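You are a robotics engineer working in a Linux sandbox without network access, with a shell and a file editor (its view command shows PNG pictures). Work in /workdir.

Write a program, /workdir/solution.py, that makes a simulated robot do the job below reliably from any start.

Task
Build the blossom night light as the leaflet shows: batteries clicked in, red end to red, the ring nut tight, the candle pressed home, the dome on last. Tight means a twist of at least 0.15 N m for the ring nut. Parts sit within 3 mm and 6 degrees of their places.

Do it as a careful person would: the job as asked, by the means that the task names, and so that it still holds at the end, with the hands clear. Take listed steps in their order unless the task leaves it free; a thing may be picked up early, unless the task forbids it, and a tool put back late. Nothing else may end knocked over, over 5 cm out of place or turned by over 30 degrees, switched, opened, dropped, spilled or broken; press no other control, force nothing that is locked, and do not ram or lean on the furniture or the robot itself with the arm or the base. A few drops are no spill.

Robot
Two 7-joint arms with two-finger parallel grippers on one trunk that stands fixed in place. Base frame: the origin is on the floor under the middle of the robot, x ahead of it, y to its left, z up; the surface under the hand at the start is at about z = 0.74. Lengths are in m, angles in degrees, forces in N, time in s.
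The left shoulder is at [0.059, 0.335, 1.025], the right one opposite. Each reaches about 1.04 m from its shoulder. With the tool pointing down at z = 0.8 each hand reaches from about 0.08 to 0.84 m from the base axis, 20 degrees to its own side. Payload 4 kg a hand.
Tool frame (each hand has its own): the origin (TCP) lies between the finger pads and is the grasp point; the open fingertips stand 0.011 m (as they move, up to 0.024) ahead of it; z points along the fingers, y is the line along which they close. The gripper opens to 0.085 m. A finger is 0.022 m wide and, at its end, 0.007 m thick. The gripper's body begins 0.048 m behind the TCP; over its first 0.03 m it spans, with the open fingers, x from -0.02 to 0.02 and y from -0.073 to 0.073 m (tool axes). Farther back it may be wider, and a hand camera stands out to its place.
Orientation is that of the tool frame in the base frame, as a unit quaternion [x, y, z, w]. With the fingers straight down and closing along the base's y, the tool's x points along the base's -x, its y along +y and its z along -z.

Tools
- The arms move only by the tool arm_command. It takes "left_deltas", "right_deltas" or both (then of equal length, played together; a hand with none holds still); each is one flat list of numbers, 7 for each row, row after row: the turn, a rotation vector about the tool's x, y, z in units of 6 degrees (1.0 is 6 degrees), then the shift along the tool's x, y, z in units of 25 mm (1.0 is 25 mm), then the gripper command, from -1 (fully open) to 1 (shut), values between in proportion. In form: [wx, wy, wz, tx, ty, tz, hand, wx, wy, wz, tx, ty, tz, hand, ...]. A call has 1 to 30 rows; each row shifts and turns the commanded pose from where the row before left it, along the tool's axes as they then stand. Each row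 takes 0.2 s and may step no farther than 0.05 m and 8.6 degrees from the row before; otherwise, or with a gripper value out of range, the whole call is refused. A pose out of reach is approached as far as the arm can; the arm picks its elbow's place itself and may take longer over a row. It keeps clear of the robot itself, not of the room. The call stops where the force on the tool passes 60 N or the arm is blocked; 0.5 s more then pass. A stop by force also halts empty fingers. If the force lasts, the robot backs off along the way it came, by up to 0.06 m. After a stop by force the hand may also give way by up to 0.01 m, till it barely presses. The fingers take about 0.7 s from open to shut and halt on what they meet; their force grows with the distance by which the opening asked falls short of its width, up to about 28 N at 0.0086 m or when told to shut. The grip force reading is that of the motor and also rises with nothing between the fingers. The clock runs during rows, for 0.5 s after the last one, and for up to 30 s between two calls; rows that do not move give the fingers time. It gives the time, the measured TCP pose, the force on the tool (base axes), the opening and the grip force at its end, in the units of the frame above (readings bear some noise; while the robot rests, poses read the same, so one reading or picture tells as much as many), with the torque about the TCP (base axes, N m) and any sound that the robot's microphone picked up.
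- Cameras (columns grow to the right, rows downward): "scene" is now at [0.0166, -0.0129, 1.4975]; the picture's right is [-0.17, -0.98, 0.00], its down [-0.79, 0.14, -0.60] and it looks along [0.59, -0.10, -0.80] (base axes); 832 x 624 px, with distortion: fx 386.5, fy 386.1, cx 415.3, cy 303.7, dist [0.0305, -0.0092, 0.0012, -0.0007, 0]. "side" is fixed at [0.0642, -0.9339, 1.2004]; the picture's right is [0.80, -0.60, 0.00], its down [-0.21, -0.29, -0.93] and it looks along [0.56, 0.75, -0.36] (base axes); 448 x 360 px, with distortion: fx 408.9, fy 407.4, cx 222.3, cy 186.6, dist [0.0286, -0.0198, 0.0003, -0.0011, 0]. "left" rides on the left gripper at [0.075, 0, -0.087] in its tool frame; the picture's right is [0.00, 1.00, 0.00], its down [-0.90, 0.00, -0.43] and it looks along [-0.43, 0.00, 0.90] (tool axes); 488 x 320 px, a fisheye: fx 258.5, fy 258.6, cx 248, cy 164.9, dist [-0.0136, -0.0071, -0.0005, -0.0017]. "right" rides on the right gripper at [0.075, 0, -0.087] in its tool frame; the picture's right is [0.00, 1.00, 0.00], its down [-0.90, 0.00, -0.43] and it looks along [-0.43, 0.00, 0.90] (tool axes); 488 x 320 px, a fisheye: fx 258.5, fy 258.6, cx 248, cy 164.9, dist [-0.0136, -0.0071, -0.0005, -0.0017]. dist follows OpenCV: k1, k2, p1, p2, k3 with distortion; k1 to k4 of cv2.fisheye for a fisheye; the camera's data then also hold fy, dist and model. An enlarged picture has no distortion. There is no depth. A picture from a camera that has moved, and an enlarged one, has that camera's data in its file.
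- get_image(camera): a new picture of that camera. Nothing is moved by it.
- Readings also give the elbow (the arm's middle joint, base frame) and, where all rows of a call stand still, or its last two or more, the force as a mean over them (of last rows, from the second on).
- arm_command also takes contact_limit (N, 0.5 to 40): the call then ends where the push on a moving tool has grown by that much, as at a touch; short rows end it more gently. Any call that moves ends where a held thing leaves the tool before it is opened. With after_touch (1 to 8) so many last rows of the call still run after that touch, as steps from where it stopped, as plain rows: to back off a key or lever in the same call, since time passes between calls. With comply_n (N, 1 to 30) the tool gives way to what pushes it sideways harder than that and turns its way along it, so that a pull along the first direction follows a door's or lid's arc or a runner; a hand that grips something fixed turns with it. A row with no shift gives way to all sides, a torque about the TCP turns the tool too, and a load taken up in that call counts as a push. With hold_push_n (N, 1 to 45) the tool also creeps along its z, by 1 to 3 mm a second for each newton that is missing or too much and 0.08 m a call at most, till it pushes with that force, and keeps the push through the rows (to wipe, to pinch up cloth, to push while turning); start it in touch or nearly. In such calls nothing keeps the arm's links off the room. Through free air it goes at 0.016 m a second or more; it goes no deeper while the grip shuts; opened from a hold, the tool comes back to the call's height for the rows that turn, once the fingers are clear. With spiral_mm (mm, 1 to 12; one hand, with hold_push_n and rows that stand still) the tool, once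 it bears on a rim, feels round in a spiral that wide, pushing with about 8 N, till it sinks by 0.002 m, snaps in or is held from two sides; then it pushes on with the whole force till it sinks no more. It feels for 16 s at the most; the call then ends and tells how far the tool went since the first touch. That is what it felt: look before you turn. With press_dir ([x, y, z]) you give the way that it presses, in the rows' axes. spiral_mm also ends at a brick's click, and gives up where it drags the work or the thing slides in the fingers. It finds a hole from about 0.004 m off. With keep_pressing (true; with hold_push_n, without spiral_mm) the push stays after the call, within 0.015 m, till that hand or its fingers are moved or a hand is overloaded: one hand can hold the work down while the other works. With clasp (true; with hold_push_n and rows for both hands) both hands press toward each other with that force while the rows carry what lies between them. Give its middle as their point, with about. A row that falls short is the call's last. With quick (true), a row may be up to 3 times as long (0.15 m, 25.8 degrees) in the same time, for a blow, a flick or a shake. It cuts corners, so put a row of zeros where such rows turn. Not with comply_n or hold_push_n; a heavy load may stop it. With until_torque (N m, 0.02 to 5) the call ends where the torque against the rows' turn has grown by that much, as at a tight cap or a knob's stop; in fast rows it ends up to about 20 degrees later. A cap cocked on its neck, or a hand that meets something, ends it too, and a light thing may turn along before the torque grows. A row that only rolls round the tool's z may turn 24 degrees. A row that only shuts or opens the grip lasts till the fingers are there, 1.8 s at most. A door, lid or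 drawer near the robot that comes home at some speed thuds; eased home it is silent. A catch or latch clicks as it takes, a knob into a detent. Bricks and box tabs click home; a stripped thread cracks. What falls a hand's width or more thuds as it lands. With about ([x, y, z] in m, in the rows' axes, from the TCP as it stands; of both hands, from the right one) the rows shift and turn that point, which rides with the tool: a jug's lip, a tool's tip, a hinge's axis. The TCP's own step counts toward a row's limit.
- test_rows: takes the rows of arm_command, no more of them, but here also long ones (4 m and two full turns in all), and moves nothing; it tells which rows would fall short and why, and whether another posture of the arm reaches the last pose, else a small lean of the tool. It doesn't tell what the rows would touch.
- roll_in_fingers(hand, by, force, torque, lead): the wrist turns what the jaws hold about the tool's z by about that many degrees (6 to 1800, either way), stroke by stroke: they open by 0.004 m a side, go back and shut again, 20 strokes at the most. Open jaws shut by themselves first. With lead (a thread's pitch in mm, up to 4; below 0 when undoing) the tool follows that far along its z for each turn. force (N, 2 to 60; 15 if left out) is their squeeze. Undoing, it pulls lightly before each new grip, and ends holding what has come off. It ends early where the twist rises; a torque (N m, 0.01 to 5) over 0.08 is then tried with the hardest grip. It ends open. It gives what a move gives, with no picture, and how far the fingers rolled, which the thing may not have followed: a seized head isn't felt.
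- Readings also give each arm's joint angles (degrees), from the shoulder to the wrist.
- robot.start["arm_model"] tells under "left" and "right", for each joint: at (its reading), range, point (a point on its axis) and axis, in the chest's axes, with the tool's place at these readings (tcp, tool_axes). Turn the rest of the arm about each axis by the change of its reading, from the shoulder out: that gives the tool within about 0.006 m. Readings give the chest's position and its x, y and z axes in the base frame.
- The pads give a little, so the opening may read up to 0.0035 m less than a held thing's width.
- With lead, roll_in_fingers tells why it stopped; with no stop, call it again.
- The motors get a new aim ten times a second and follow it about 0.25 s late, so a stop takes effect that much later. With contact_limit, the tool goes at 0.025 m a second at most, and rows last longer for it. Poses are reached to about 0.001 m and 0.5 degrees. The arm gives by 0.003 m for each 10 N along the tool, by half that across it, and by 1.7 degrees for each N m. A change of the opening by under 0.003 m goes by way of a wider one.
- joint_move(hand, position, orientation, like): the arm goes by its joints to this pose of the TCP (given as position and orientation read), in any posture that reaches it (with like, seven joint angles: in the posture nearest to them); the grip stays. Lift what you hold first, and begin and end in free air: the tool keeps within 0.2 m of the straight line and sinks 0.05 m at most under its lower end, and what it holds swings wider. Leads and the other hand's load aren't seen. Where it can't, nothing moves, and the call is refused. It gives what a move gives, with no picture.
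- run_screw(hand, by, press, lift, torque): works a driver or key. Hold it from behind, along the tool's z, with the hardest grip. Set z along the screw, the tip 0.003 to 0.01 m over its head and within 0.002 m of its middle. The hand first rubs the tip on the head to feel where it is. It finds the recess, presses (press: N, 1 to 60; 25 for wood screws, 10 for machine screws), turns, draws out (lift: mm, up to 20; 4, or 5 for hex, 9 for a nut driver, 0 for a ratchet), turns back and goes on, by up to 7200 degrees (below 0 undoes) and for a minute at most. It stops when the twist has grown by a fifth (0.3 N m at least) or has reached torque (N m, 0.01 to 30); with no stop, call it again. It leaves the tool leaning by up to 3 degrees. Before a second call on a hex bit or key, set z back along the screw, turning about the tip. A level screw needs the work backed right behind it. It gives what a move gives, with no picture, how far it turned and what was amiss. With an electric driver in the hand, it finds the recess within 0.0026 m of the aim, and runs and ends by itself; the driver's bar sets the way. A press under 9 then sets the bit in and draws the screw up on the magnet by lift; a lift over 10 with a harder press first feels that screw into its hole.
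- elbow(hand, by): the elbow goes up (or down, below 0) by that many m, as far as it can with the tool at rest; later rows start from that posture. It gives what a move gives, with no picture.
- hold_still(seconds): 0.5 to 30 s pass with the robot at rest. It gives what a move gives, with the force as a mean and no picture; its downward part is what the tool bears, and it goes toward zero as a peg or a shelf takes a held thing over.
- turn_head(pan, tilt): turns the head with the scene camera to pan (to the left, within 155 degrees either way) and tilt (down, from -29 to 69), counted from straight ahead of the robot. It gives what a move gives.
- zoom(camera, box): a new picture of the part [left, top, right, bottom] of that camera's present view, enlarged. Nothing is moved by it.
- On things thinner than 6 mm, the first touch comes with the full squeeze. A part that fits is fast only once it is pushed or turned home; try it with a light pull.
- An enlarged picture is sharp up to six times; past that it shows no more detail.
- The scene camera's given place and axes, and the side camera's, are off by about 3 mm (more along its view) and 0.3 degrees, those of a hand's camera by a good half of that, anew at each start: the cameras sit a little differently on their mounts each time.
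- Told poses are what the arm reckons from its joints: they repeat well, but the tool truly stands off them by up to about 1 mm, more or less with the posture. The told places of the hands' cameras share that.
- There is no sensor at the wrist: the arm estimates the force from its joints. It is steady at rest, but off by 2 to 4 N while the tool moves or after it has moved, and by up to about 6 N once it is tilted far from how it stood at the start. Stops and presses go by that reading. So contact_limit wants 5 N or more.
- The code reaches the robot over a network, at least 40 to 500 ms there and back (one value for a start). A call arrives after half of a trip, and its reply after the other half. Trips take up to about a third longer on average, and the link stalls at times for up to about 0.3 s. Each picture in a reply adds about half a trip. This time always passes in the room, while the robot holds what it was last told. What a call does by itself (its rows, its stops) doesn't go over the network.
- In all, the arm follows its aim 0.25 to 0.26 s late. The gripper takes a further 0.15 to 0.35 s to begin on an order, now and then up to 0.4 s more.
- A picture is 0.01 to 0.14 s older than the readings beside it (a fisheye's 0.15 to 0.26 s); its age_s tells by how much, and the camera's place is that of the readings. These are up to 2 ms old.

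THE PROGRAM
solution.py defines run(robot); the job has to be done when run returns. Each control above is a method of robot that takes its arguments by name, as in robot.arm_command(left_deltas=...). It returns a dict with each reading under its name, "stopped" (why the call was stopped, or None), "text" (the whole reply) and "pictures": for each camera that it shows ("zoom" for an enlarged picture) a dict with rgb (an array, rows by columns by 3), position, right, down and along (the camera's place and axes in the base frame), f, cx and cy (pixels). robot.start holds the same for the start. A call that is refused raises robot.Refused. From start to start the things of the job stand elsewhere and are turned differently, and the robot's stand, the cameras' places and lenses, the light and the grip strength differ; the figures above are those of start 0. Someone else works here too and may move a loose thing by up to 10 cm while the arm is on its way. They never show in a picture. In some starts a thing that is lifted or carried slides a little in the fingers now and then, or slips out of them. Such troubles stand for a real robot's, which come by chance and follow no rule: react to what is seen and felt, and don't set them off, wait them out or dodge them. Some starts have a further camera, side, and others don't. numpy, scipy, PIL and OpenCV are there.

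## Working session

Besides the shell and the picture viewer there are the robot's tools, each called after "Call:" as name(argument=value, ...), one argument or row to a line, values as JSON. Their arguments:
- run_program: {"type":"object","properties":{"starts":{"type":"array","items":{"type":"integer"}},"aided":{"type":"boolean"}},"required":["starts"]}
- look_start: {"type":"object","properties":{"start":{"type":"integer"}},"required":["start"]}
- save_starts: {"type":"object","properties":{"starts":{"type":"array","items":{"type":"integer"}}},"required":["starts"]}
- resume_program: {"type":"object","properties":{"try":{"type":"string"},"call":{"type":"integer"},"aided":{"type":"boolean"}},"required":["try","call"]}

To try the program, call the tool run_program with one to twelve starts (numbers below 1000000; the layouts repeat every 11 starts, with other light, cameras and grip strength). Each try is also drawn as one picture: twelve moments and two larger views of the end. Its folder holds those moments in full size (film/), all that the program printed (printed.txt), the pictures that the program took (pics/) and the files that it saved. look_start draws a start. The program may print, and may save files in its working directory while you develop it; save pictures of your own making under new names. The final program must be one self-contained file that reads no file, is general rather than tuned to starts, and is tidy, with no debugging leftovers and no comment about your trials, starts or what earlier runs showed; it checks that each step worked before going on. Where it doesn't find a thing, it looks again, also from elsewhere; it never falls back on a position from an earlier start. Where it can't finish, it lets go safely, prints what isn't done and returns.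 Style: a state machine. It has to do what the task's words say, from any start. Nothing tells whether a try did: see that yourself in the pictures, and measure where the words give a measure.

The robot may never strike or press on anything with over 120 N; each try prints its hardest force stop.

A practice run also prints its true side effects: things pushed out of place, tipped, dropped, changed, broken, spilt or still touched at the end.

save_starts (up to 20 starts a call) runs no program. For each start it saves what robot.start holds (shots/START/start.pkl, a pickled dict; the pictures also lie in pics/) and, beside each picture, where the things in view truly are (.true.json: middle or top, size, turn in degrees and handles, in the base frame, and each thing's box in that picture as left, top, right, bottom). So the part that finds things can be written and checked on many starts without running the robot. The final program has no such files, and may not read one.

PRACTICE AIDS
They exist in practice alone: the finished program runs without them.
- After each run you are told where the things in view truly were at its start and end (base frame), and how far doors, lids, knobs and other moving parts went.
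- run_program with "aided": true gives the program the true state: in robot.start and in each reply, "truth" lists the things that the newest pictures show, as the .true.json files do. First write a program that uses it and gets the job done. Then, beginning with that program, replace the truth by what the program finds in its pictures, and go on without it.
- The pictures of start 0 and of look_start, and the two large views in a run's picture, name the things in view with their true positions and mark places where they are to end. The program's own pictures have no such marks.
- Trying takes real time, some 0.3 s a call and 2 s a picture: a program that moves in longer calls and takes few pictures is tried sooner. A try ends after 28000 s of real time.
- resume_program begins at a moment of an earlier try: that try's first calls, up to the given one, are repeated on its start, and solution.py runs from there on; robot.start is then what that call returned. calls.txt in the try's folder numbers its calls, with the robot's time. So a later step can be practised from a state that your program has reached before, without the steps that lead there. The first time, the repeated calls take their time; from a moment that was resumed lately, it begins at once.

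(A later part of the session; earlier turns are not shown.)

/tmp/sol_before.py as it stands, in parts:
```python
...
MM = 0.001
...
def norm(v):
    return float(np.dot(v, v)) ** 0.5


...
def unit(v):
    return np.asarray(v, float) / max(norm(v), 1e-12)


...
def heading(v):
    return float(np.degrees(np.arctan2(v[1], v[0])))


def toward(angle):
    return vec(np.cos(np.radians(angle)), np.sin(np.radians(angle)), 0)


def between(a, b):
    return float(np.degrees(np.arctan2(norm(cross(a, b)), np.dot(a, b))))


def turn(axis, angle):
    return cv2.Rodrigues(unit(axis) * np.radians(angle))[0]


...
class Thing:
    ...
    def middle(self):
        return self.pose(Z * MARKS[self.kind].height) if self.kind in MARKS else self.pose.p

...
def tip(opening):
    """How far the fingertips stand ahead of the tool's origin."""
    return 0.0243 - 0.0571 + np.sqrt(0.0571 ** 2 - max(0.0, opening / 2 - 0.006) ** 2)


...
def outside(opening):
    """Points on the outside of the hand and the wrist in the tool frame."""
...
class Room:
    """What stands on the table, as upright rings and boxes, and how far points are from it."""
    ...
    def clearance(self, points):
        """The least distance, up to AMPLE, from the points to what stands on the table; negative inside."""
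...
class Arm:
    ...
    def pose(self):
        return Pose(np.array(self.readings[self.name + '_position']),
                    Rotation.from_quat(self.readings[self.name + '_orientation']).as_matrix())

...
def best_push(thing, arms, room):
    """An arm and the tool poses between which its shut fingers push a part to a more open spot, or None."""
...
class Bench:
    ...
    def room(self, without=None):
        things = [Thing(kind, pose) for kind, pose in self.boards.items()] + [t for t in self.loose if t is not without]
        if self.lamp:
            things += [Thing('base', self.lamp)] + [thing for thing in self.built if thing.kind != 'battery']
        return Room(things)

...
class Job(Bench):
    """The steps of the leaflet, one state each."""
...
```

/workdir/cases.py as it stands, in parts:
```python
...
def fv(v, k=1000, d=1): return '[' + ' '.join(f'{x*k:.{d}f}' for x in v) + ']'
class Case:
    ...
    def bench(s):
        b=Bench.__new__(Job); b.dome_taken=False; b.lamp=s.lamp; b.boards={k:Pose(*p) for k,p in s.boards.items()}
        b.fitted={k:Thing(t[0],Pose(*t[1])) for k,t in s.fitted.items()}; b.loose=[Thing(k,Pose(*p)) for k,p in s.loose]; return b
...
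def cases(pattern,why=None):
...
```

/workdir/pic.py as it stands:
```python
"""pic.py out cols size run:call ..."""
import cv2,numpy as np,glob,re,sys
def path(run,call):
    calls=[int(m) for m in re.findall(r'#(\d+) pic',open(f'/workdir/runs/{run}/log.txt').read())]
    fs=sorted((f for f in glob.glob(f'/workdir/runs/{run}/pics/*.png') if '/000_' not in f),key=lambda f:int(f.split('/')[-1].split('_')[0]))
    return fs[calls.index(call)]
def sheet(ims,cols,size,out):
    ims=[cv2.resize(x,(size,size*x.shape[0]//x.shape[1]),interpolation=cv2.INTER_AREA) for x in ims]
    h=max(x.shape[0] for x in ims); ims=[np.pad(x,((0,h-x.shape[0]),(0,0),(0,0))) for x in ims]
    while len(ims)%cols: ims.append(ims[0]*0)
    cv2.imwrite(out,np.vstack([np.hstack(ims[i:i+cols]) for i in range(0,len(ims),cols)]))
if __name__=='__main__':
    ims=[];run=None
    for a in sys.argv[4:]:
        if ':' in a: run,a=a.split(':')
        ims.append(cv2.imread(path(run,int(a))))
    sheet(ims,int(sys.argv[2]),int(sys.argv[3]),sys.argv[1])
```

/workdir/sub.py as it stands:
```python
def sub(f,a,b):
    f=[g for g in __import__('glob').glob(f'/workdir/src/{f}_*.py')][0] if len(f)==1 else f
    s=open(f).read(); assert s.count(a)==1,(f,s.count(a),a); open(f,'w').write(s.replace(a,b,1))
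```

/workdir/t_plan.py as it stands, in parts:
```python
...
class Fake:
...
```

```bash
cd /workdir && cat src/e_room.py; cat cases.py; cat ov.py
```

```text
# --------------------------------------------------------------------------------------------------- clearance

FINGER_WIDTH = 22 * MM
HAND_CAMERA = vec(75, 0, -87) * MM
AMPLE = 30 * MM


def tip(opening):
    """How far the fingertips stand ahead of the tool's origin."""
    return 0.0243 - 0.0571 + np.sqrt(0.0571 ** 2 - max(0.0, opening / 2 - 0.006) ** 2)


def tool_rotation(facing, pitch=0.0):
    """Fingers down with the camera on the side of a heading; a positive pitch tips them away from that side."""
    return turn(Z, facing) @ np.diag([1.0, -1.0, -1.0]) @ turn(Y, -pitch)


def finger_sections(opening):
    """Cross-sections (half width, inner y, outer y, z) of one finger and its links from the tip back."""
    pad, end = opening / 2, tip(opening)
    knuckle = -0.063 - 0.28 * opening
    return [(0.011, pad, pad + 0.0075, end), (0.011, pad, pad + 0.013, end - 0.036),
            (0.0135, pad, pad + 0.027, end - 0.0445), (0.0135, pad, pad + 0.0315, end - 0.051),
            (0.0135, 0.02, 0.061 + 0.12 * opening, knuckle)]


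def finger_pieces(opening):
    """Convex pieces, in the tool frame, of what the hand hides from its own camera."""
    sections = [[vec(sx * half, y, z) for sx in (-1, 1) for y in (inner, outer)]
                for half, inner, outer, z in finger_sections(opening)]
    link = [vec(x, y, z) for x in (-0.02, 0.02) for y, z in (
        (opening / 2, tip(opening) - 0.04), (opening / 2 + 0.015, tip(opening) - 0.04), (0.007, -0.07), (0.02, -0.07))]
    pieces = [np.array(a + b) for a, b in zip(sections, sections[1:])] + [np.array(link)]
    return [piece * vec(1, side, 1) for piece in pieces for side in (-1, 1)]


@functools.lru_cache(maxsize=None)
def outside(opening):
    """Points on the outside of the hand and the wrist in the tool frame."""
    points = []
    sections = np.array(finger_sections(opening))
    for a, b in zip(sections, sections[1:]):
        for half, inner, outer, z in np.linspace(a, b, 5):
            points += [(x, y, z) for x in np.linspace(-half, half, 4) for y in (inner, (inner + outer) / 2, outer)]
    for y, z in np.linspace((opening / 2 + 0.008, tip(opening) - 0.04), (0.013, -0.075), 5):
        points += [(x, y + dy, z) for x in (-0.02, 0.02) for dy in (-0.006, 0.006)]
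    points = np.vstack([points, np.array(points) * vec(1, -1, 1)])
    body = lathe((-62, 20), (-78, 34), *[(-z, 39 if z < 140 else 47) for z in range(95, 380, 18)])
    boxes = [block((56, 75, 94), (-15, 0, 15), (-106, -87, -68)),
             block((-65, -48), range(-24, 25, 12), range(-185, -109, 15)),
             block((55, 70, 85), range(-51, 52, 17), (-200, -180, -160))]
    return np.vstack([points, body, *boxes])


class Room:
    """What stands on the table, as upright rings and boxes, and how far points are from it."""

    def __init__(self, things):
        self.rings, self.boxes = [], []
        for thing in things:
            self.add(thing.kind, thing.pose)
        self.rings = np.array(self.rings).reshape(-1, 5)

    def ring(self, point, outer, top, inner=-1000):
        self.rings.append([point[0], point[1], inner * MM, outer * MM, point[2] + top * MM])

    def add(self, kind, pose):
        boxes = {'rack': ((0, 0, 18), (118, 56), 0), 'rest': ((0, 0, 6), (115, 37.5), 0),
                 'leaflet': ((95, 0, 140), (100, 215), 1.4)}
        if kind in boxes:
            middle, half, slope = boxes[kind]
            self.boxes.append((Pose(pose(vec(*middle) * MM), pose.R).inverse(), vec(*half) * MM, slope))
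        if kind == 'rest':
            self.ring(pose(X * 90 * MM), 11, 20)
            for peg in block((-35, -17, 17, 35), (-18, 18), (0,)):
                self.ring(pose(peg), 3, 10)
        elif kind == 'base':
            self.ring(pose.p, 90, 30, inner=61)
            self.ring(pose.p, 9, 64)
            self.ring(pose(KEY), 3, 43)
            self.ring(pose(SWITCH), 12, 22)
        elif kind in BEADS:
            for height, radius in BEADS[kind]:
                self.ring(pose(Z * height * MM), radius, radius * np.sin(np.radians(pose.tilt)))

    def hand_clearance(self, tool, opening):
        """The hand's distance from the things and, but for its fingertips, from the table."""
        points = outside(round(opening, 3))
        placed = tool(points)
        return min(self.clearance(placed), placed[points[:, 2] < -0.02, 2].min() - TABLE - 5 * MM)

    def clearance(self, points):
        """The least distance, up to AMPLE, from the points to what stands on the table; negative inside."""
        least = AMPLE
        for inverse, half, slope in self.boxes:
            x, y, z = inverse(points).T
            beside = np.maximum(np.abs(x) - half[0], np.abs(y) - half[1])
            least = min(least, gap(beside, (z - slope * x) / np.hypot(1, slope)))
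        low, high = points.min(0), points.max(0)
        apart = np.maximum(low[:2] - self.rings[:, :2], self.rings[:, :2] - high[:2]).max(1) - self.rings[:, 3]
        x, y, inner, outer, top = self.rings[np.maximum(apart, low[2] - self.rings[:, 4]) < least].T
        if len(top):
            points = points[points[:, 2] < top.max() + AMPLE]
            radius = np.sqrt((points[:, :1] - x) ** 2 + (points[:, 1:2] - y) ** 2)
            least = min(least, gap(np.maximum(radius - outer, inner - radius), points[:, 2:] - top))
        return least


def gap(beside, above):
    outer = np.maximum(beside, 0) ** 2 + np.maximum(above, 0) ** 2
    return float(np.sqrt(outer.min()) + min(np.maximum(beside, above).min(), 0))


# Round parts as (height, radius) pairs in mm along their axes.
BEADS = {
    'dome': ((85, 81), (112, 72), (131, 50), (155, 14)), 'deck': ((10, 75), (22, 16)), 'nut': ((11, 16),),
    'leaf': ((3, 4), (13, 6), (24, 6), (34, 11), (44, 15.5)),
    'pink': ((3, 4), (13, 6), (24, 4), (36, 8), (50, 20.5)),
    'yellow': ((3, 4), (13, 6), (24, 4), (36, 8), (50, 20.5)),
    'battery': ((-19, 8), (-6, 8), (6, 8), (19, 8)),
    'candle': ((6, 6), (20, 11), (34, 11), (48, 11), (62, 11), (74, 5), (85, 5)),
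}


import pickle,build,sys,time,glob,os
exec(build.source())
from pic import path,sheet
np.set_printoptions(precision=2,suppress=True,linewidth=160)
NAME = {'pink': 'blossom pick', 'yellow': 'blossom pick', 'leaf': 'leaf pick', 'battery': 'battery', 'nut': 'ring nut', 'candle': 'electric candle', 'deck': 'deck', 'dome': 'dome', 'base': 'lamp base'}
MID = {'pink': 25.5, 'yellow': 25.5, 'leaf': 22, 'battery': 0, 'nut': 5.5, 'candle': 42.5, 'deck': 11, 'dome': 77.5, 'base': 32}
def fv(v, k=1000, d=1): return '[' + ' '.join(f'{x*k:.{d}f}' for x in v) + ']'
class Case:
    def __init__(s,run,d): s.__dict__.update(d); s.run=run; s.d=d; s.tool=Pose(*d['tool']); s.lamp=d['lamp'] and Pose(*d['lamp'])
    @property
    def view(s):
        rgb=cv2.imread(path(s.run,s.call))[:,:,::-1]
        v=View(np.maximum(rgb,1).astype(np.float32)/255/s.balance,Pose(*s.pose),s.f,s.c)
        v.hidden=[s.tool(p) for p in finger_pieces(s.opening+(2*MM if s.held else 0))] if s.cam!='scene' else s.hidden
        return v
    def true(s,kind,near=None):
        ts=[t for t in s.truth if t['name']==NAME[kind]]
        if not ts: return None
        return min(ts,key=lambda t:norm(np.array(t['centre'])-(s.point if near is None else near)))
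    def truepose(s,kind,near=None):
        t=s.true(kind,near)
        if t is None: return None
        c=np.array(t['centre'])
        if kind=='battery': return Pose(c,turn(Z,t['yaw']+90+180*(t['tilt']>90))@turn(Y,90))
        return upright(c-Z*MID[kind]*MM,t['yaw'])
    def bench(s):
        b=Bench.__new__(Job); b.dome_taken=False; b.lamp=s.lamp; b.boards={k:Pose(*p) for k,p in s.boards.items()}
        b.fitted={k:Thing(t[0],Pose(*t[1])) for k,t in s.fitted.items()}; b.loose=[Thing(k,Pose(*p)) for k,p in s.loose]; return b
    @property
    def tag(s): return f'{s.run[1:3]}s{s.run[9:]}#{s.call}'
def cases(pattern,why=None):
    out=[]
    for r in sorted(glob.glob('/workdir/runs/'+pattern)):
        if not os.path.exists(r+'/cases.pkl'): continue
        f=open(r+'/cases.pkl','rb')
        while True:
            try: d=pickle.load(f)
            except Exception: break
            c=Case(os.path.basename(r),d)
            if why is None or why in c.why: out.append(c)
    return out
def bgr(view,gain=None):
    g=gain or 0.9/np.percentile(view.rgb.max(2),98)
    return np.ascontiguousarray((np.clip(view.rgb*g,0,1)**.8*255).astype(np.uint8)[:,:,::-1])
def draw(im,view,pieces,col=(0,255,255)):
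    for p in pieces: cv2.polylines(im,[cv2.convexHull((view.project(p)*16).round().astype(np.int32))],True,col,1,cv2.LINE_AA,4)
    return im
def label(im,t): cv2.putText(im,t,(3,14),0,.5,(255,255,255),1,cv2.LINE_AA); return im


# ---- development overlay
import re as _re, pickle as _pk, time as _time, traceback as _tb
HITCHES = 8
SKIP = {}
_LOG = open('log.txt', 'w', buffering=1)
_S = {'truth': [], 'call': 0, 'pic': 0, 't': 0, 'all': {}}
def log(*a): print(*a, file=_LOG)
def fv(v, k=1000, d=1): return '[' + ' '.join(f'{x*k:.{d}f}' for x in v) + ']'
_NAME = {'pink': 'blossom pick', 'yellow': 'blossom pick', 'leaf': 'leaf pick', 'battery': 'battery', 'nut': 'ring nut', 'candle': 'electric candle', 'deck': 'deck', 'dome': 'dome', 'base': 'lamp base'}
_MID = {'pink': 25.5, 'yellow': 25.5, 'leaf': 22, 'battery': 0, 'nut': 5.5, 'candle': 42.5, 'deck': 11, 'dome': 77.5, 'base': 32}
def versus(kind, pose, truth=None):
    c = pose(Z * _MID[kind] * MM)
    s = f'{kind} {fv(c)} y{pose.yaw:.1f} t{pose.tilt:.1f} h{heading(pose.axis):.0f}'
    ts = [t for t in (truth or _S['truth']) if t['name'] == _NAME[kind]]
    if ts:
        t = min(ts, key=lambda t: norm(np.array(t['centre']) - c))
        s += f" ERR {fv(c - t['centre'])} true y{t['yaw']:.0f} t{t['tilt']}"
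    return s
class Spy:
    def __init__(s, robot): s._r = robot; s.start = robot.start; s.Refused = robot.Refused
    def __getattr__(s, name):
        f = getattr(s._r, name)
        def call(**k):
            r = f(**k); _S['call'] += 1
            if 'truth' in r and r.get('pictures'): _S['truth'] = r['truth']
            if r.get('pictures'):
                _S['pic'] += 1; log(f"  #{_S['call']} pic {k.get('camera')}")
            elif 'time' in r:
                _S['t'] = r['time']
                h = k.get('hand') or ('left' if 'left_deltas' in k else 'right')
                p = Pose(np.array(r[h + '_position']), Rotation.from_quat(r[h + '_orientation']).as_matrix())
                o = {a: b for a, b in k.items() if 'deltas' not in a and a != 'press_dir'}
                n = len(k.get(h + '_deltas', [])) // 7
                extra = ' '.join(l for l in r['text'].split('\n') if (l.split(':')[0].strip() not in r or 'heard' in l or 'out of reach' in l) and l.strip())
                extra = _re.sub(r'stopped in row (\d+) \(\w+ hand\): ', r'STOP\1 ', extra); extra = _re.sub(r'; the commanded pose (is now the measured one|now lies on[^.]*\.?)', '', extra).replace('the force on the tool changed by as much as was asked', 'touch')[:200]
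                o = ' '.join(f'{a[:4]}{b}' for a, b in o.items())
                arm = _S['job'].arms[h == 'right'] if 'job' in _S else None
                log(f"  #{_S['call']} {r['time']:.0f}s {h[0]}{n} {fv(p.p)} f{heading(p.R[:,0]):.0f} l{between(p.axis,-Z):.0f} op{r[h+'_opening']*1000:.1f} F{fv(r[h+'_ft_force'],1,0)} j7 {r[h+'_joint angles'][0]:.0f},{r[h+'_joint angles'][1]:.0f},{r[h+'_joint angles'][6]:.0f}/{arm.side*arm.roll_at(p) if arm else 0:.0f} {o} {extra or r['stopped'] or ''}")
            return r
        return call
def _after(cls, name, report):
    f = getattr(cls, name)
    def g(self, *a, **k):
        t0 = _time.process_time(); r = f(self, *a, **k)
        try: report(self, r, _time.process_time() - t0, *a)
        except Exception: log(_tb.format_exc())
        return r
    setattr(cls, name, g)
def _show(j, p, thing):
    if p is None: return f'NO PLAN {thing.kind} {fv(thing.pose.p)}'
    put = j.frames[p.place.frame] @ p.put
    return f'plan {thing.kind} {fv(thing.pose.p, d=0)} t{thing.pose.tilt:.0f} {p.arm.name} c{p.cost:.1f} w{p.grasp.width*1000:.0f} take f{heading(p.take.R[:,0]):.0f} l{between(p.take.axis,-Z):.0f} -> {p.place.frame} {p.place.slot or ""} f{heading(put.R[:,0]):.0f} l{between(put.axis,-Z):.0f}'
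_DUMP = open('cases.pkl', 'wb')
def _dump(what, **k): _pk.dump(dict(what=what, **k), _DUMP); _DUMP.flush()
def inhand(arm):
    ts = [t for t in _S['truth'] if t['name'] == _NAME[arm.held.kind]]
    if not ts: return ''
    t = min(ts, key=lambda t: norm(np.array(t['centre']) - arm.pose.p))
    return 'TRUEin ' + fv(arm.pose.inverse()(t['centre']))
_look = Camera.look
def _lk(self, *a):
    v = _look(self, *a)
    j = _S['job']; P = lambda p: p and (p.p, p.R); arm = {a.name: a for a in j.arms}.get(self.name)
    v.call = _S['call']
    _dump('view', call=v.call, cam=self.name, pose=P(v.pose), f=v.focal, c=v.centre, balance=self.balance, hidden=v.hidden, truth=_S['truth'], tool=P(v.mount), opening=arm and arm.opening,
          held=arm and arm.held and (arm.held.kind, P(arm.held.pose), arm.held.point, arm.held.width), lamp=P(j.lamp), boards={k: P(p) for k, p in j.boards.items()},
          fitted={k: (t.kind, P(t.pose)) for k, t in j.fitted.items()}, loose=[(t.kind, P(t.pose)) for t in j.loose], why=[f.name for f in _tb.extract_stack()][-6:-1],
          arms={k: x for k, x in j.readings.items() if k.startswith(('left_', 'right_'))}, point=a[0])
    if self.name == 'scene':
        for t in _S['truth']: _S['all'][(t['name'], *np.round(t['centre'], 2))] = t
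    return v
Camera.look = _lk
_ov = Bench.overview
def _ovw(self): _S['all'] = {}; return _ov(self)
Bench.overview = _ovw
_after(Bench, 'survey', lambda j, r, dt, *a: log(f'survey {dt:.0f}s boards', {k: (fv(p.p), round(p.yaw, 1)) for k, p in j.boards.items()}, *['\n   ' + versus(t.kind, t.pose, list(_S['all'].values())) + f' s{t.score:.2f}' for t in j.loose + [Thing('base', j.lamp)]]))
_after(Camera, 'calibrate', lambda c, r, dt, s, *a: log('calib', c.name, fv(c.error.p), fv(np.degrees(cv2.Rodrigues(c.error.R)[0].ravel()), 1, 2), [len(x[1]) for x in s], 'place', fv(r.p), round(r.yaw, 1), 'balance', c.balance))
_after(Bench, 'measure', lambda j, r, dt, arm, t, h: log(f'measure {dt:.0f}s', versus(t.kind, t.pose)))
_after(Bench, 'watch_lamp', lambda j, r, dt, *a: log(f'lamp {dt:.0f}s', versus('base', j.lamp), '|', versus('deck', j.lamp + Z * RIM_TOP) if 'deck' in j.fitted else ''))
_after(Bench, 'glance_at_lamp', lambda j, r, dt, *a: log(f'glance {dt:.0f}s', versus('base', j.lamp)))
_after(Bench, 'watch_rack', lambda j, r, dt, *a: log('rack', fv(j.boards['rack'].p), round(j.boards['rack'].yaw, 1)))
_after(Bench, 'watch_load', lambda j, r, dt, arm, *a: log(f'load {r is not None}', versus(arm.held.kind, arm.pose @ arm.held.pose), 'in', fv(arm.held.pose(Z * _MID[arm.held.kind] * MM)), fv(arm.held.pose.axis[:2], 57.3), inhand(arm)))
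_after(Bench, 'sight_axis', lambda j, r, dt, arm: log('sight', versus(arm.held.kind, arm.pose @ arm.held.pose), fv(arm.held.pose.axis[:2], 57.3), inhand(arm)))
_after(Job, 'plan_for', lambda j, r, dt, t, *a: log(_show(j, r, t), f'{dt:.0f}s'))
_after(Job, 'sits', lambda j, r, dt, v, t, *a: log('sits', r, versus(t.kind, j.lamp @ t.pose)))
_fit = fit
def fit(matches, *a, **k):
    r = _fit(matches, *a, **k)
    if matches[0].pixels >= 96 and _S.get('job') and _S['job'].head and matches[0].view.pose.p[2] < 1.4: log(f'    fit {matches[0].kind} {r[1]:.2f}')
    return r
for _n in ('prepare', 'fit_battery', 'fit_deck', 'fit_nut', 'tighten', 'fit_candle', 'fit_leaf', 'fit_blossom', 'inspect', 'fit_dome', 'recover', 'finish'):
    def _mk(n, f):
        def g(self):
            log(f"=== {n} at {_S['t']:.0f}s call {_S['call']}")
            try: return f(self)
            except Exception as e:
                log('!!!', repr(e)); 
                if not isinstance(e, Hitch): log(_tb.format_exc())
                raise
        return g
    setattr(Job, _n, _mk(_n, getattr(Job, _n)))
def run(robot):
    j = _S['job'] = Job(Spy(robot))
    j.MAX_HITCHES = HITCHES
    for name, state in SKIP.items(): setattr(j, name, lambda state=state: getattr(State, state))
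    j.run()
    print('robot time', round(_S['t']), 'calls', _S['call'], 'pics', _S['pic'])
```

```bash
cd /workdir && grep -n "!!!\|INJECT" runs/033_start27/log.txt | head -20; n=$(grep -n "no hand can grip" runs/033_start27/log.txt | head -1 | cut -d: -f1); sed -n "$((n-32)),$((n+50))p" runs/033_start27/log.txt | grep -v -e ' pic ' -e '^    fit' | cut -c1-170
```

```text
101:!!! Hitch('the deck left the fingers')
515:INJECT leaf row 18 of 18
517:!!! Hitch('the leaf left the fingers')
566:INJECT leaf row 11 of 16
568:!!! Hitch('the leaf left the fingers')
758:INJECT blossom row 10 of 16
760:!!! Hitch('the pink left the fingers')
795:INJECT blossom row 17 of 19
797:!!! Hitch('the pink left the fingers')
963:!!! Hitch('no hand can grip the pink on the lamp')
1004:!!! Hitch('no hand can grip the pink on the lamp')
1044:!!! Hitch('no hand can grip the pink on the lamp')
1086:!!! Hitch('no hand can grip the pink on the lamp')
1128:!!! Hitch('no hand can grip the pink on the lamp')
1171:!!! Hitch('no hand can grip the pink on the lamp')
1211:!!! Hitch('no hand can grip the pink on the lamp')
measure 0s leaf [568.1 -151.4 792.0] y48.7 t0.3 h-3 ERR [0.1 -0.4 0.0] true y48 t0
plan leaf [568 -151 770] t0 left c7.1 w29 take f-150 l8 -> rack  f-135 l8 0s
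  #478 814s l3 [566.8 -152.0 857.9] f-150 l8 op43.2 F[1 -0 0] j7 40,67,93/96  
  #479 816s l2 [567.1 -151.8 823.8] f-150 l8 op43.2 F[1 -1 -0] j7 39,69,92/95 cont8 
  #480 817s l1 [566.9 -152.4 824.0] f-150 l8 op29.6 F[-0 1 -2] j7 39,69,92/95  
load True leaf [567.9 -151.7 792.0] y46.9 t0.8 h-114 ERR [-1.1 -0.7 -0.0] true y48 t1 in [3.0 -0.0 31.9] [-6.9 -0.1] TRUEin [1.7 -0.0 32.1]
  #482 820s l5 [566.6 -153.0 869.3] f-150 l8 op29.6 F[1 -0 0] j7 40,67,94/97  
  #483 825s l20 [599.9 163.9 840.8] f-135 l7 op29.6 F[3 -0 1] j7 3,48,90/93  
rack [634.5 133.2 740.0] 92.6
load True leaf [601.1 164.4 809.0] y63.7 t0.8 h56 ERR [0.1 -0.6 0.0] true y63 t1 in [2.7 -0.3 31.7] [-7.8 -0.1] TRUEin [2.4 0.2 31.7]
  #486 827s l2 [597.5 162.9 816.0] f-135 l8 op29.6 F[2 0 0] j7 4,50,88/90 cont10 
  #487 830s l11 [597.6 162.4 802.2] f-135 l8 op29.6 F[2 -0 4] j7 5,51,87/89 cont5 
load True leaf [599.4 163.4 769.8] y62.7 t0.4 h-138 ERR [-0.6 -0.6 -0.2] true y63 t0 in [2.4 -0.4 32.4] [-7.4 -0.3] TRUEin [1.6 -0.4 32.3]
  #489 833s l1 [597.9 162.4 799.6] f-135 l8 op37.2 F[3 0 1] j7 5,51,87/89  
  #490 834s l5 [598.0 163.1 850.4] f-135 l8 op37.2 F[0 0 -1] j7 4,47,90/92  
NO PLAN pink [559.7 -79.9 782.7] 1s
  #491 855s l13 [643.5 -130.3 848.4] f-178 l25 op0.0 F[1 0 -0] j7 14,65,130/145  
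  #492 857s l2 [644.9 -128.0 809.0] f-179 l25 op0.0 F[1 0 -0] j7 14,68,130/147 cont6 
  #493 859s l2 [620.7 -105.1 811.1] f-178 l25 op0.0 F[0 -1 -2] j7 10,64,127/147 cont8 
  #494 860s l1 [622.0 -108.3 810.4] f-178 l25 op0.0 F[-1 2 -1] j7 11,65,127/147  
  #495 862s l5 [622.2 -108.5 861.0] f-178 l25 op0.0 F[0 1 -2] j7 10,61,128/146  
!!! Hitch('no hand can grip the pink on the lamp')
=== recover at 862s call 495
  #496 864s l1 [622.7 -108.6 861.2] f-178 l25 op8.1 F[1 1 -2] j7 10,61,128/146  
  #497 866s l6 [622.6 -108.6 920.5] f-178 l25 op8.1 F[0 1 -1] j7 11,58,129/145  
  #498 872s l24 [427.3 670.7 950.6] f40 l0 op8.1 F[1 -1 -1] j7 -26,32,15/-14  
  #499 873s l1 [430.6 668.9 950.9] f40 l0 op8.1 F[0 -0 -0] j7 -26,32,15/-14  
survey 4s boards {'rack': ('[635.7 134.2 740.0]', 92.6), 'rest': ('[515.6 145.0 740.0]', 90.0), 'leaflet': ('[772.1 -98.8 740.0]', -0.1)} 
   dome [693.1 -410.0 817.5] y0.0 t0.0 h0 ERR [1.1 0.0 0.5] true y-97 t0 s1.00 
   pink [547.4 2.3 751.4] y19.5 t70.0 h20 ERR [0.4 0.3 0.4] true y109 t70 s0.87 
   battery [413.3 262.3 747.2] y48.8 t90.0 h49 ERR [-0.7 0.3 0.2] true y-40 t0 s0.86 
   battery [840.9 296.2 747.2] y32.2 t90.0 h32 ERR [-1.1 0.2 0.2] true y-56 t0 s0.85 
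   yellow [639.0 267.4 751.4] y154.7 t70.0 h155 ERR [-0.0 -0.6 0.4] true y79 t70 s0.84 
   yellow [781.9 219.0 765.5] y0.0 t0.0 h0 ERR [-1.1 -0.0 -0.5] true y90 t0 s0.84 
   leaf [599.9 164.4 770.0] y54.5 t0.0 h0 ERR [0.9 0.4 0.0] true y63 t0 s0.69 
   leaf [676.3 39.1 770.0] y-22.9 t0.0 h0 ERR [2.3 -0.9 0.0] true y79 t0 s0.67 
   leaf [606.0 37.0 770.0] y37.5 t0.0 h0 ERR [1.0 1.0 0.0] true y-80 t0 s0.65 
   leaf [603.2 101.6 770.0] y-9.1 t0.0 h0 ERR [0.2 0.6 0.0] true y-1 t0 s0.60 
   pink [584.5 -78.5 791.4] y4.4 t70.0 h4 ERR [1.5 -0.5 0.4] true y140 t70 s0.55 
   base [585.8 -99.2 772.0] y-107.9 t0.0 h0 ERR [1.8 0.8 0.0] true y-108 t0 s1.00
NO PLAN pink [560.6 -80.4 782.7] 1s
  #506 883s r18 [607.6 -77.3 916.1] f95 l1 op85.3 F[-0 0 1] j7 12,50,57/58  
  #507 884s r1 [606.4 -77.0 919.5] f96 l0 op85.3 F[-0 -0 -1] j7 12,49,58/59  
  #509 887s r7 [606.0 -76.5 888.9] f25 l0 op85.3 F[-0 -0 -0] j7 34,48,10/-13  
measure 0s pink [583.8 -78.2 791.4] y3.0 t70.0 h3 ERR [0.8 -0.2 0.4] true y140 t70
NO PLAN pink [559.9 -79.5 782.7] 1s
  #511 906s r17 [431.4 -670.0 949.4] f-40 l0 op85.3 F[-1 1 1] j7 -18,35,23/-14  
  #512 913s l28 [645.5 -128.0 850.6] f-178 l25 op0.0 F[1 -0 1] j7 11,70,124/146  
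  #513 915s l3 [643.4 -129.4 809.8] f-178 l25 op0.0 F[-0 -0 0] j7 11,73,123/146 cont6 
  #514 917s l2 [621.6 -105.9 810.6] f-178 l25 op0.0 F[-0 1 -0] j7 7,70,119/147 cont8 
  #515 918s l1 [623.2 -108.0 810.1] f-179 l25 op0.0 F[0 1 -1] j7 7,70,120/147  
  #516 920s l5 [623.4 -107.8 861.2] f-178 l25 op0.0 F[2 1 -1] j7 7,66,121/146  
!!! Hitch('no hand can grip the pink on the lamp')
=== recover at 920s call 516
  #517 921s l1 [623.4 -107.7 860.9] f-178 l25 op8.1 F[2 1 -1] j7 7,66,121/146  
  #518 924s l6 [623.9 -107.1 920.4] f-178 l25 op8.1 F[-1 0 -1] j7 8,62,123/145  
  #519 930s l24 [430.2 668.8 950.3] f40 l0 op8.1 F[2 2 2] j7 -21,33,19/-14  
```

```bash
cd /workdir && cat src/a_geom.py | head -120; cat t_plan.py | head -40; cat sub.py; grep -n "def hull_of\|def pieces_of" -A12 src/b_shapes.py; grep -n "ConvexHull" src/*
```

```text
"""Builds the blossom night light with a two-armed robot.

The head camera finds the parts, the hand cameras measure each one before it is gripped, while it is held and after
it is let go, and a small planner picks the hand, the grip and, where needed, a stop on the way. Lengths are in
metres and angles in degrees, in the robot's base frame, unless a name says otherwise.
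"""
import contextlib
import enum
import functools
import itertools
from dataclasses import dataclass, field

import cv2
import numpy as np
from scipy import ndimage, optimize
from scipy.spatial.transform import Rotation

# ---------------------------------------------------------------------------------------------------- geometry

MM = 0.001
TABLE = 0.74
X, Y, Z = np.eye(3)


def vec(*values):
    return np.array(values, float)


def norm(v):
    return float(np.dot(v, v)) ** 0.5


def cross(a, b):
    return vec(a[1] * b[2] - a[2] * b[1], a[2] * b[0] - a[0] * b[2], a[0] * b[1] - a[1] * b[0])


def unit(v):
    return np.asarray(v, float) / max(norm(v), 1e-12)


def flat(v):
    return vec(v[0], v[1], 0)


def level(v, height):
    return vec(v[0], v[1], height)


def wrap(angle, period=360):
    return (angle + period / 2) % period - period / 2


def heading(v):
    return float(np.degrees(np.arctan2(v[1], v[0])))


def toward(angle):
    return vec(np.cos(np.radians(angle)), np.sin(np.radians(angle)), 0)


def between(a, b):
    return float(np.degrees(np.arctan2(norm(cross(a, b)), np.dot(a, b))))


def turn(axis, angle):
    return cv2.Rodrigues(unit(axis) * np.radians(angle))[0]


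def swing(a, b):
    """The least rotation that takes direction a to direction b."""
    axis = cross(a, b)
    return turn(axis if norm(axis) > 1e-9 else X, between(a, b))


@dataclass
class Pose:
    p: np.ndarray
    R: np.ndarray = field(default_factory=lambda: np.eye(3))

    def __matmul__(self, other):
        return Pose(self.p + self.R @ other.p, self.R @ other.R)

    def __call__(self, points):
        return np.asarray(points, float) @ self.R.T + self.p

    def __add__(self, shift):
        return Pose(self.p + shift, self.R)

    def inverse(self):
        return Pose(-self.R.T @ self.p, self.R.T)

    def turned(self, rotation, pivot=None):
        pivot = self.p if pivot is None else pivot
        return Pose(pivot + rotation @ (self.p - pivot), rotation @ self.R)

    def is_near(self, other, distance, angle):
        return norm(self.p - other.p) < distance and max(map(between, self.R.T, other.R.T)) < angle

    @property
    def axis(self):
        return self.R[:, 2]

    @property
    def yaw(self):
        return heading(self.R[:, 0])

    @property
    def tilt(self):
        return between(self.axis, Z)


def upright(position, yaw=0.0):
    return Pose(np.asarray(position, float), turn(Z, yaw))


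from cases import *
from t_sur2 import old
class Fake:
    class Refused(Exception): pass
    def __init__(s,n): s.start=pickle.load(open(f'shots/{n}/start.pkl','rb'))
def views(n):
    if n in (1,6): return [c.view for c in cases(f'015_start{n}') if 'overview' in c.why or '_ovw' in c.why][6:12]
    return old(n)[0]
def show(J,p,thing):
    if p is None: return 'NONE '+thing.kind+str(thing.pose.p)
    put=J.frames[p.place.frame]@p.put
    return '%s%s(%.2f,%.2f) %s c%.1f t%d->%s t%d'%(thing.kind[:4],'~' if thing.lying and thing.kind!='battery' else '',*thing.pose.p[:2],p.arm.name[0],p.cost,between(p.take.axis,-Z)+.5,p.place.frame[:2],between(put.axis,-Z)+.5)
def job(n):
    J=Job(Fake(n)); fn=f'/tmp/sur{n}.pkl'
    if not os.path.exists(fn):
        J.survey(views(n)); P=lambda p:(p.p,p.R)
        pickle.dump((P(J.lamp),{k:P(p) for k,p in J.boards.items()},[(t.kind,P(t.pose)) for t in J.loose],P(J.bare[0].pose),J.bare[0].focal,J.bare[0].centre,J.bare[1]),open(fn,'wb'))
    l,b,lo,vp,f,c,d=pickle.load(open(fn,'rb'))
    J.lamp=Pose(*l); J.boards={k:Pose(*p) for k,p in b.items()}; J.loose=[Thing(k,Pose(*p)) for k,p in lo]; J.bare=View(np.zeros(d.shape+(3,),np.float32),Pose(*vp),f,c),d>0
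    return J
def simulate(J,limit=1.5):
    out=[]
    def do(pbk):
        owner=J.nearest_arm(J.lamp.p)
        for k in range(5):
            ts=sorted((t for t in J.loose if t.kind in pbk),key=lambda t: norm(t.middle-owner.shoulder)+t.lying*(t.kind in PICKS))
            if not ts: return
            t0=time.time()
            for thing in ts:
                p=J.plan_for(thing,pbk[thing.kind],J.arms)
                if p: break
                out.append(show(J,p,thing))
            if p and (p.cost>limit or p.place.frame!='lamp' or k): out.append(show(J,p,thing)+(' %.0fs'%(time.time()-t0) if time.time()-t0>3 else ''))
            J.loose.remove(thing)
            if p is None: return None,thing
            if p.place.frame=='lamp': J.fitted[p.place.slot or thing.kind]=Thing(thing.kind,p.place.pose); return p,thing
            J.loose.append(settled(Thing(thing.kind,J.frames[p.place.frame]@p.place.pose)))
        out.append('LOOP')
    class Stop(Exception): pass
    def bring(pbk): do(pbk); raise Stop
def sub(f,a,b):
    f=[g for g in __import__('glob').glob(f'/workdir/src/{f}_*.py')][0] if len(f)==1 else f
    s=open(f).read(); assert s.count(a)==1,(f,s.count(a),a); open(f,'w').write(s.replace(a,b,1))
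```

```bash
cd /workdir && cat src/f_robot.py | sed -n 75,333p
```

```text
        def misfit(values):
            error, place = unpack(values)
            errors = [values]
            for view, points, pixels in sightings:
                view.pose = self.corrected(view, error)
                scale = norm(place(points).mean(0) - view.pose.p) / view.focal / (0.3 * MM)
                errors.append((view.project(place(points)) - pixels).ravel() * scale)
            return np.concatenate(errors)

        values = optimize.least_squares(misfit, np.zeros(9), loss='soft_l1').x
        if np.median(np.abs(misfit(values)[9:])) > 4 or np.abs(values[:6]).max() > 8:
            raise Hitch(f'the pictures of the {self.name} camera do not agree')
        self.error, place = unpack(values)
        return place


class Arm:
    """One arm: where it can go, and moving it there."""

    ROLL_LIMIT = 150
    EASY_POSTURE = vec(-38, 27, 9, 71, -4, 82, 6)

    def __init__(self, robot, name, readings):
        self.robot, self.name, self.readings = robot, name, readings
        self.side = 1 if name == 'left' else -1
        self.model = {key: np.array(value) for key, value in robot.start['arm_model'][name].items()}
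        self.chest = Pose(np.array(robot.start['chest position']), np.array(robot.start['chest axes']).T)
        self.shoulder, elbow, wrist, tcp = self.chest([*self.model['point'][1::2], self.model['tcp']])
        self.upper, self.fore, self.hand = norm(elbow - self.shoulder), norm(wrist - elbow), norm(tcp - wrist)
        self.asked = 0.085
        self.held = None
        self.sounds = ''
        self.snags = []  # tool poses at which something went wrong
        picture = robot.start.get('pictures', {}).get(name) or robot.get_image(camera=name)['pictures'][name]
        self.camera = Camera(robot, name, picture, lambda: self.pose, lambda: self.fingers)

    @property
    def pose(self):
        return Pose(np.array(self.readings[self.name + '_position']),
                    Rotation.from_quat(self.readings[self.name + '_orientation']).as_matrix())

    @property
    def opening(self):
        return self.readings[self.name + '_opening']

    @property
    def joints(self):
        return np.array(self.readings[self.name + '_joint angles'])

    @property
    def roll(self):
        return self.side * self.joints[6]

    @property
    def tangled(self):
        """Whether the upper arm has swung past the vertical or the wrist has flipped, which winds up the joints."""
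        swivel, lean, *_, wrist, _ = self.joints
        return abs(swivel) > 110 or lean < 0 or wrist < 0

    @property
    def fingers(self):
        return [self.pose(piece) for piece in finger_pieces(self.opening + (2 * MM if self.held else 0))]

    @property
    def load(self):
        return hull_of(self.held.kind, self.pose @ self.held.pose) if self.held else []

    @property
    def surface(self):
        """Points on the hand, as open as it is and as it is about to be, and on its load, in the tool frame."""
        hand = [outside(round(opening, 3)) for opening in {max(self.asked, self.opening), self.opening}]
        return np.vstack(hand + (pieces_of(self.held.kind, self.held.pose) if self.held else []))

    @property
    def load_has_slid(self):
        return abs(self.opening - self.held.closed) > 0.4 * MM

    def pose_at(self, joints):
        tool = Pose(self.model['tcp'], self.model['tool_axes'].T)
        for i in reversed(range(7)):
            tool = tool.turned(turn(self.model['axis'][i], joints[i] - self.model['at'][i]), self.model['point'][i])
        return self.chest @ tool

    def slack(self, pose):
        """How much farther the wrist could be from the shoulder."""
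        return self.upper + self.fore - norm(pose.p - pose.axis * self.hand - self.shoulder)

    def forearm(self, pose):
        span = pose.p - pose.axis * self.hand - self.shoulder
        length = min(norm(span), self.upper + self.fore - MM)
        along = (self.upper ** 2 - self.fore ** 2 + length ** 2) / (2 * length)
        outward = turn(span, -20 * self.side) @ unit(cross(cross(span, Z), span))
        return unit(unit(span) * (length - along) - outward * np.sqrt(max(self.upper ** 2 - along ** 2, 0)))

    def roll_at(self, pose):
        """About the angle of the last joint at a pose, counted about the tool's z."""
        return wrap(90 - heading(cross(pose.axis, self.forearm(pose)) @ pose.R))

    def comfort(self, pose):
        """A cost for standing at a pose, or None where the arm cannot."""
        slack, wrist = self.slack(pose), flat(pose.p - pose.axis * self.hand)
        near_body = wrist[0] < 0.15 or norm(wrist - vec(0.19, -0.37 * self.side, 0)) < 0.25
        if near_body or not 6 * MM < slack < 0.45:
            return None
        forearm, roll = self.forearm(pose), abs(self.roll_at(pose))
        bent_down = cross(forearm, pose.axis) @ cross(Z, forearm) > 0
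        if roll > self.ROLL_LIMIT or not bent_down or not 28 < between(forearm, pose.axis) < 110:
            return None
        return max(0, 1 - slack / 0.025) + max(0, roll - 120) / 40

    def pulled_in(self, pose):
        """The pose, drawn level toward the shoulder or with the wrist unbent as far as is needed to reach it."""
        for _ in range(60):
            forearm = self.forearm(pose)
            if self.slack(pose) < 8 * MM:
                pose = pose + unit(flat(self.shoulder - pose.p + pose.axis * self.hand)) * 5 * MM
            elif between(forearm, pose.axis) > 113:
                pose = pose.turned(turn(cross(pose.axis, forearm), 1))
            else:
                break
        return pose

    @contextlib.contextmanager
    def trying(self, tool):
        """Notes a tool pose as one to avoid if the work there goes wrong."""
        try:
            yield
        except Hitch:
            self.snags.append(tool)
            raise

    def command(self, poses, **options):
        """Moves the tool through poses, one row each. Returns why it stopped early, or None."""
        options = {name: value for name, value in options.items() if value}
        grip = float(np.clip(1 - 2 * self.asked / 0.085, -1, 1))
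        steps = [a.inverse() @ b for a, b in zip([self.pose] + poses, poses)]
        rows = [[*np.degrees(cv2.Rodrigues(step.R)[0].ravel()) / 6, *step.p / 0.025, grip] for step in steps]
        for first in range(0, len(rows), 30):
            deltas = {self.name + '_deltas': [float(value) for row in rows[first:first + 30] for value in row]}
            reply = self.robot.arm_command(**deltas, **options)
            self.readings.update(reply)
            self.sounds += ' '.join(line for line in reply['text'].split('\n') if 'heard' in line)
            if self.held and (self.opening < self.held.width - 8 * MM or 'left the tool' in reply['text']):
                lost, self.held = self.held, None
                raise Hitch(f'the {lost.kind} left the fingers')
            if reply['stopped'] or 'out of reach' in reply['text']:
                return reply['stopped'] or 'out of reach'
        return None

    def line(self, start, end, step):
        """Rows along a straight line."""
        spin = cv2.Rodrigues(end.R @ start.R.T)[0].ravel()
        count = max(1, int(np.ceil(max(norm(end.p - start.p) / step, np.degrees(norm(spin)) / 8))))
        return [start.turned(cv2.Rodrigues(spin * k)[0]) + (end.p - start.p) * k
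                for k in np.arange(1, count + 1) / count]

    def rolling(self, start, angle, step=23.0, advance=0.0):
        """Rows that roll the tool about its own z."""
        count = int(np.ceil(abs(angle) / step))
        return [start.turned(turn(start.axis, angle * k)) + start.axis * advance * k
                for k in np.arange(1, count + 1) / max(count, 1)]

    def sweep(self, start, end, step):
        """Rows from one pose to another that roll the way round which the last joint allows."""
        def base(k):
            return start.turned(turn(cross(start.axis, end.axis) + 1e-9, k * lean)) + (end.p - start.p) * k

        lean = between(start.axis, end.axis)
        drift = np.unwrap(np.radians([self.roll_at(base(k)) for k in np.linspace(0, 1, 8)]))
        arrival = self.roll + np.degrees(drift[-1] - drift[0])
        spin = heading(end.R[:, 0] @ base(1).R)
        spin += 360 * round((self.roll_at(end) - arrival - spin) / 360)
        count = max(1, int(np.ceil(max(norm(end.p - start.p) / step, lean / 6))))
        during = np.clip(spin, *vec(-1, 1) * count * np.sqrt(8.2 ** 2 - (lean / count) ** 2))
        before = spin - during if abs(self.roll) > abs(self.roll_at(end)) else 0
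        rows = self.rolling(start, before)
        rows += [base(k).turned(turn(base(k).axis, before + during * k)) for k in np.arange(1, count + 1) / count]
        return rows + self.rolling(rows[-1], spin - during - before)

    def travel(self, target, room):
        """Goes to a pose over the top of whatever is in the way."""
        start, points = self.pose, self.surface
        wanted = 8 * MM + min(0.25 * norm(flat(target.p - start.p)), 17 * MM)
        for height in np.arange(max(start.p[2], target.p[2]), 1.25, 0.015):
            rise, fall = (self.pulled_in(Pose(level(pose.p, height), pose.R)) for pose in (start, target))
            route = self.sweep(rise, fall, 0.035 if self.held else 0.048)
            if all(room.clearance(pose(points)) > wanted for pose in [rise] + route):
                break
        else:
            raise Hitch('no free way for the hand')
        rows = route if rise.is_near(start, 0.1 * MM, 0.05) else self.line(start, rise, 0.025) + [rise] + route
        if not fall.is_near(target, 0.1 * MM, 0.05):
            rows += [fall] + self.line(fall, target, 0.025)
        stopped = self.command(rows)
        if not stopped and not self.pose.is_near(target, 2.5 * MM, 2):
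            stopped = self.move(target)
        if stopped or not self.pose.is_near(target, 4 * MM, 4):
            raise Hitch(f'the {self.name} arm did not get where it was sent ({stopped})')

    def swing_to(self, joints):
        """Goes to a posture, unless the tool would end low or the robot finds no way. Returns whether it did."""
        tool = self.pose_at(joints)
        with contextlib.suppress(self.robot.Refused):
            if tool.p[2] > 0.96:
                self.readings.update(self.robot.joint_move(
                    hand=self.name, position=tool.p.tolist(), like=joints.tolist(),
                    orientation=Rotation.from_matrix(tool.R).as_quat().tolist()))
                return True
        return False

    def untangle(self):
        """Rises and swings to an easy posture, in stages where there is no way for the whole."""
        if self.pose.p[2] < 1:
            self.move(self.pulled_in(self.pose + Z * (1.02 - self.pose.p[2])))
        parts = [np.ones(7), np.arange(7) < 4, np.arange(7) >= 4, *np.eye(7)[[5, 4, 6]]]
        for _ in range(10):
            if self.swing_to(self.EASY_POSTURE):
                return
            way = self.EASY_POSTURE - self.joints
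            stages = [way * part * share for part in parts for share in (1, 0.7, 0.5, 0.25)]
            if not any(self.swing_to(self.joints + stage) for stage in stages[1:] if norm(stage) > 10):
                break
        raise Hitch(f'the {self.name} arm finds no way out of its posture')

    def clear_sight(self, eye, point):
        """Raises the elbow if it is in the way of a camera's sight of a point."""
        if norm(cross(self.readings[self.name + '_elbow'] - eye, unit(point - eye))) < 0.11:
            self.readings.update(self.robot.elbow(hand=self.name, by=0.06))

    def move(self, target, step=0.02, **options):
        return self.command(self.line(self.pose, target, step), **options)

    def shift(self, offset, step=0.02, **options):
        return self.move(self.pose + offset, step, **options)

    def lift(self, height):
        """Goes straight up, gently at first, and inward only where the reach demands it."""
        clear = self.pose + Z * min(height, 0.02)
        rows = self.line(self.pose, clear, 0.007)
        if height > 0.02:
            rows += self.line(clear, self.pulled_in(self.pose + Z * height), 0.02)
        if self.command(rows):
            raise Hitch(f'the {self.name} hand could not rise')

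    def grip(self, opening):
        self.asked = opening
        self.command([self.pose])

    def release(self, extra=7 * MM):
        self.held = None
        self.grip(min(self.opening + extra, 0.085))

    def press(self, force, spiral=0):
        """Pushes straight down, feeling round for a hole if a spiral's width is given."""
        down = [float(value) for value in -Z @ self.pose.R]
        self.command([self.pose] * (2 if spiral else 8), hold_push_n=force, press_dir=down, spiral_mm=spiral)
```

```bash
cd /workdir && cat > e_edit18.py <<'EOF'
from sub import sub
sub('g', '''def best_push(thing, arms, room):
    """An arm and the tool poses between which its shut fingers push a part to a more open spot, or None."""
''', '''def best_push(thing, arms, room, spent):
    """An arm and the tool poses between which its shut fingers push a part to a more open spot, or None. Directions
    near the spent ones are left out."""
''')
sub('g', '''    paths = [toward(angle) * length for angle in range(0, 360, 15) for length in (0.03, 0.06, 0.1, 0.14)]
    itself = Room([thing])
''', '''    paths = [toward(angle) * length for angle in range(0, 360, 15) for length in (0.03, 0.06, 0.1, 0.14)
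             if all(between(toward(angle), other) > 40 for other in spent)]
    normals = np.array([Z] + [turn(toward(angle), tilt) @ Z for angle in range(0, 360, 15) for tilt in (30, 60, 90)])
    outline = (body @ normals.T).max(0) + 4 * MM
''')
sub('g', '''            while itself.clearance(start(outside(0.0))) < 3 * MM:
''', '''            while (start(outside(0.0)) @ normals.T < outline).all(1).any():
''')
sub('g', '''start + (path + unit(path) * 3 * MM)''', '''start + (path + unit(path) * 4 * MM)''')
sub('i', '''        self.setbacks = 0

    def run''', '''        self.setbacks = 0
        self.pushes = []  # where parts lay when they were pushed, and which way

    def run''')
sub('i', '''        push = best_push(thing, self.arms, self.room(without=thing))
        if push:
            arm, start, end = push
''', '''        spent = [way for middle, way in self.pushes if norm(middle - thing.middle) < 10 * MM]
        push = best_push(thing, self.arms, self.room(without=thing), spent)
        if push:
            arm, start, end = push
            self.pushes.append((thing.middle, end.p - start.p))
''')
EOF
python3 e_edit18.py && cat > t_push2.py <<'EOF'
from cases import *
from t_plan import Fake
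def jobof(c):
    J=Job(Fake(0)); b=c.bench(); J.lamp,J.boards,J.fitted,J.loose=b.lamp,b.boards,b.fitted,b.loose; return J
import sys
for r,kind,near in (('033_start27','pink',(.584,-.078)),('021_start36','leaf',(.618,.018)),('021_start37','battery',(.908,.02)),('021_start39','candle',(.6,.01)),('021_start40','battery',(.58,-.23))):
    cs=[c for c in cases(r) if 'measure' in c.why]
    if not cs: print(r,'gone'); continue
    J=jobof(cs[-1])
    t=min((t for t in J.loose if t.kind==kind),key=lambda t:norm(t.middle[:2]-near))
    spent=[]
    for k in range(3):
        t0=time.time(); p=best_push(t,J.arms,J.room(without=t),spent)
        print(r,fv(t.middle),'h%.0f'%heading(t.pose.axis),'lamp',fv(J.lamp.p),'%.0fs'%(time.time()-t0),p and (p[0].name,'tip',fv(p[1](Z*tip(0))),'path',fv(p[2].p-p[1].p),'lean %.0f'%between(p[1].axis,-Z),'f%.0f'%heading(p[1].R[:,0])),flush=True)
        if not p: break
        spent.append(p[2].p-p[1].p)
EOF
OMP_NUM_THREADS=1 timeout 500 python3 t_push2.py
```

```text
033_start27 [603.8 -77.2 798.4] h4 lamp [585.6 -99.2 740.0] 12s None
021_start36 [619.7 23.6 750.0] h82 lamp [651.5 -195.9 740.0] 0s ('left', 'tip', '[622.4 -19.9 743.0]', 'path', '[0.0 144.0 0.0]', 'lean 0', 'f90')
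021_start36 [619.7 23.6 750.0] h82 lamp [651.5 -195.9 740.0] 0s ('left', 'tip', '[632.5 56.8 756.0]', 'path', '[-8.8 -32.8 0.0]', 'lean 40', 'f-100')
021_start36 [619.7 23.6 750.0] h82 lamp [651.5 -195.9 740.0] 0s None
021_start37 [892.4 17.9 747.2] h-171 lamp [576.7 -201.5 740.0] 8s None
021_start39 [570.7 4.0 750.5] h-171 lamp [612.2 -89.4 740.0] 2s None
021_start40 [597.5 -227.0 761.2] h-8 lamp [578.2 -187.6 740.0] 2s None
```

```bash
cd /workdir && cat build.py; cp -r src /tmp/src_new && rm -rf src && cp -r src_031 src && sed 's/,spent)/)/; s/range(3)/range(1)/' t_push2.py > /tmp/t_old.py && cp /tmp/t_old.py t_old.py && OMP_NUM_THREADS=1 timeout 300 python3 t_old.py; rm -rf src t_old.py && cp -r /tmp/src_new src && rm -rf /tmp/src_new && diff -rq src src_031
```

```text
import glob,sys
def source(dev=None):
    s=''.join(open(f).read() for f in sorted(glob.glob('/workdir/src/[a-y]_*.py')))
    return s+(open(dev).read() if dev else '')
if __name__=='__main__':
    open('/workdir/solution.py','w').write(source(sys.argv[1] if len(sys.argv)>1 else None))
033_start27 [603.8 -77.2 798.4] h4 lamp [585.6 -99.2 740.0] 16s ('left', 'tip', '[648.2 -138.6 788.0]', 'path', '[-23.3 23.3 0.0]', 'lean 25', 'f2')
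021_start36 [619.7 23.6 750.0] h82 lamp [651.5 -195.9 740.0] 0s ('left', 'tip', '[622.4 -19.9 743.0]', 'path', '[0.0 143.0 0.0]', 'lean 0', 'f90')
021_start37 [892.4 17.9 747.2] h-171 lamp [576.7 -201.5 740.0] 9s None
021_start39 [570.7 4.0 750.5] h-171 lamp [612.2 -89.4 740.0] 3s None
021_start40 [597.5 -227.0 761.2] h-8 lamp [578.2 -187.6 740.0] 3s None
Files src/g_plan.py and src_031/g_plan.py differ
Files src/i_job.py and src_031/i_job.py differ
```

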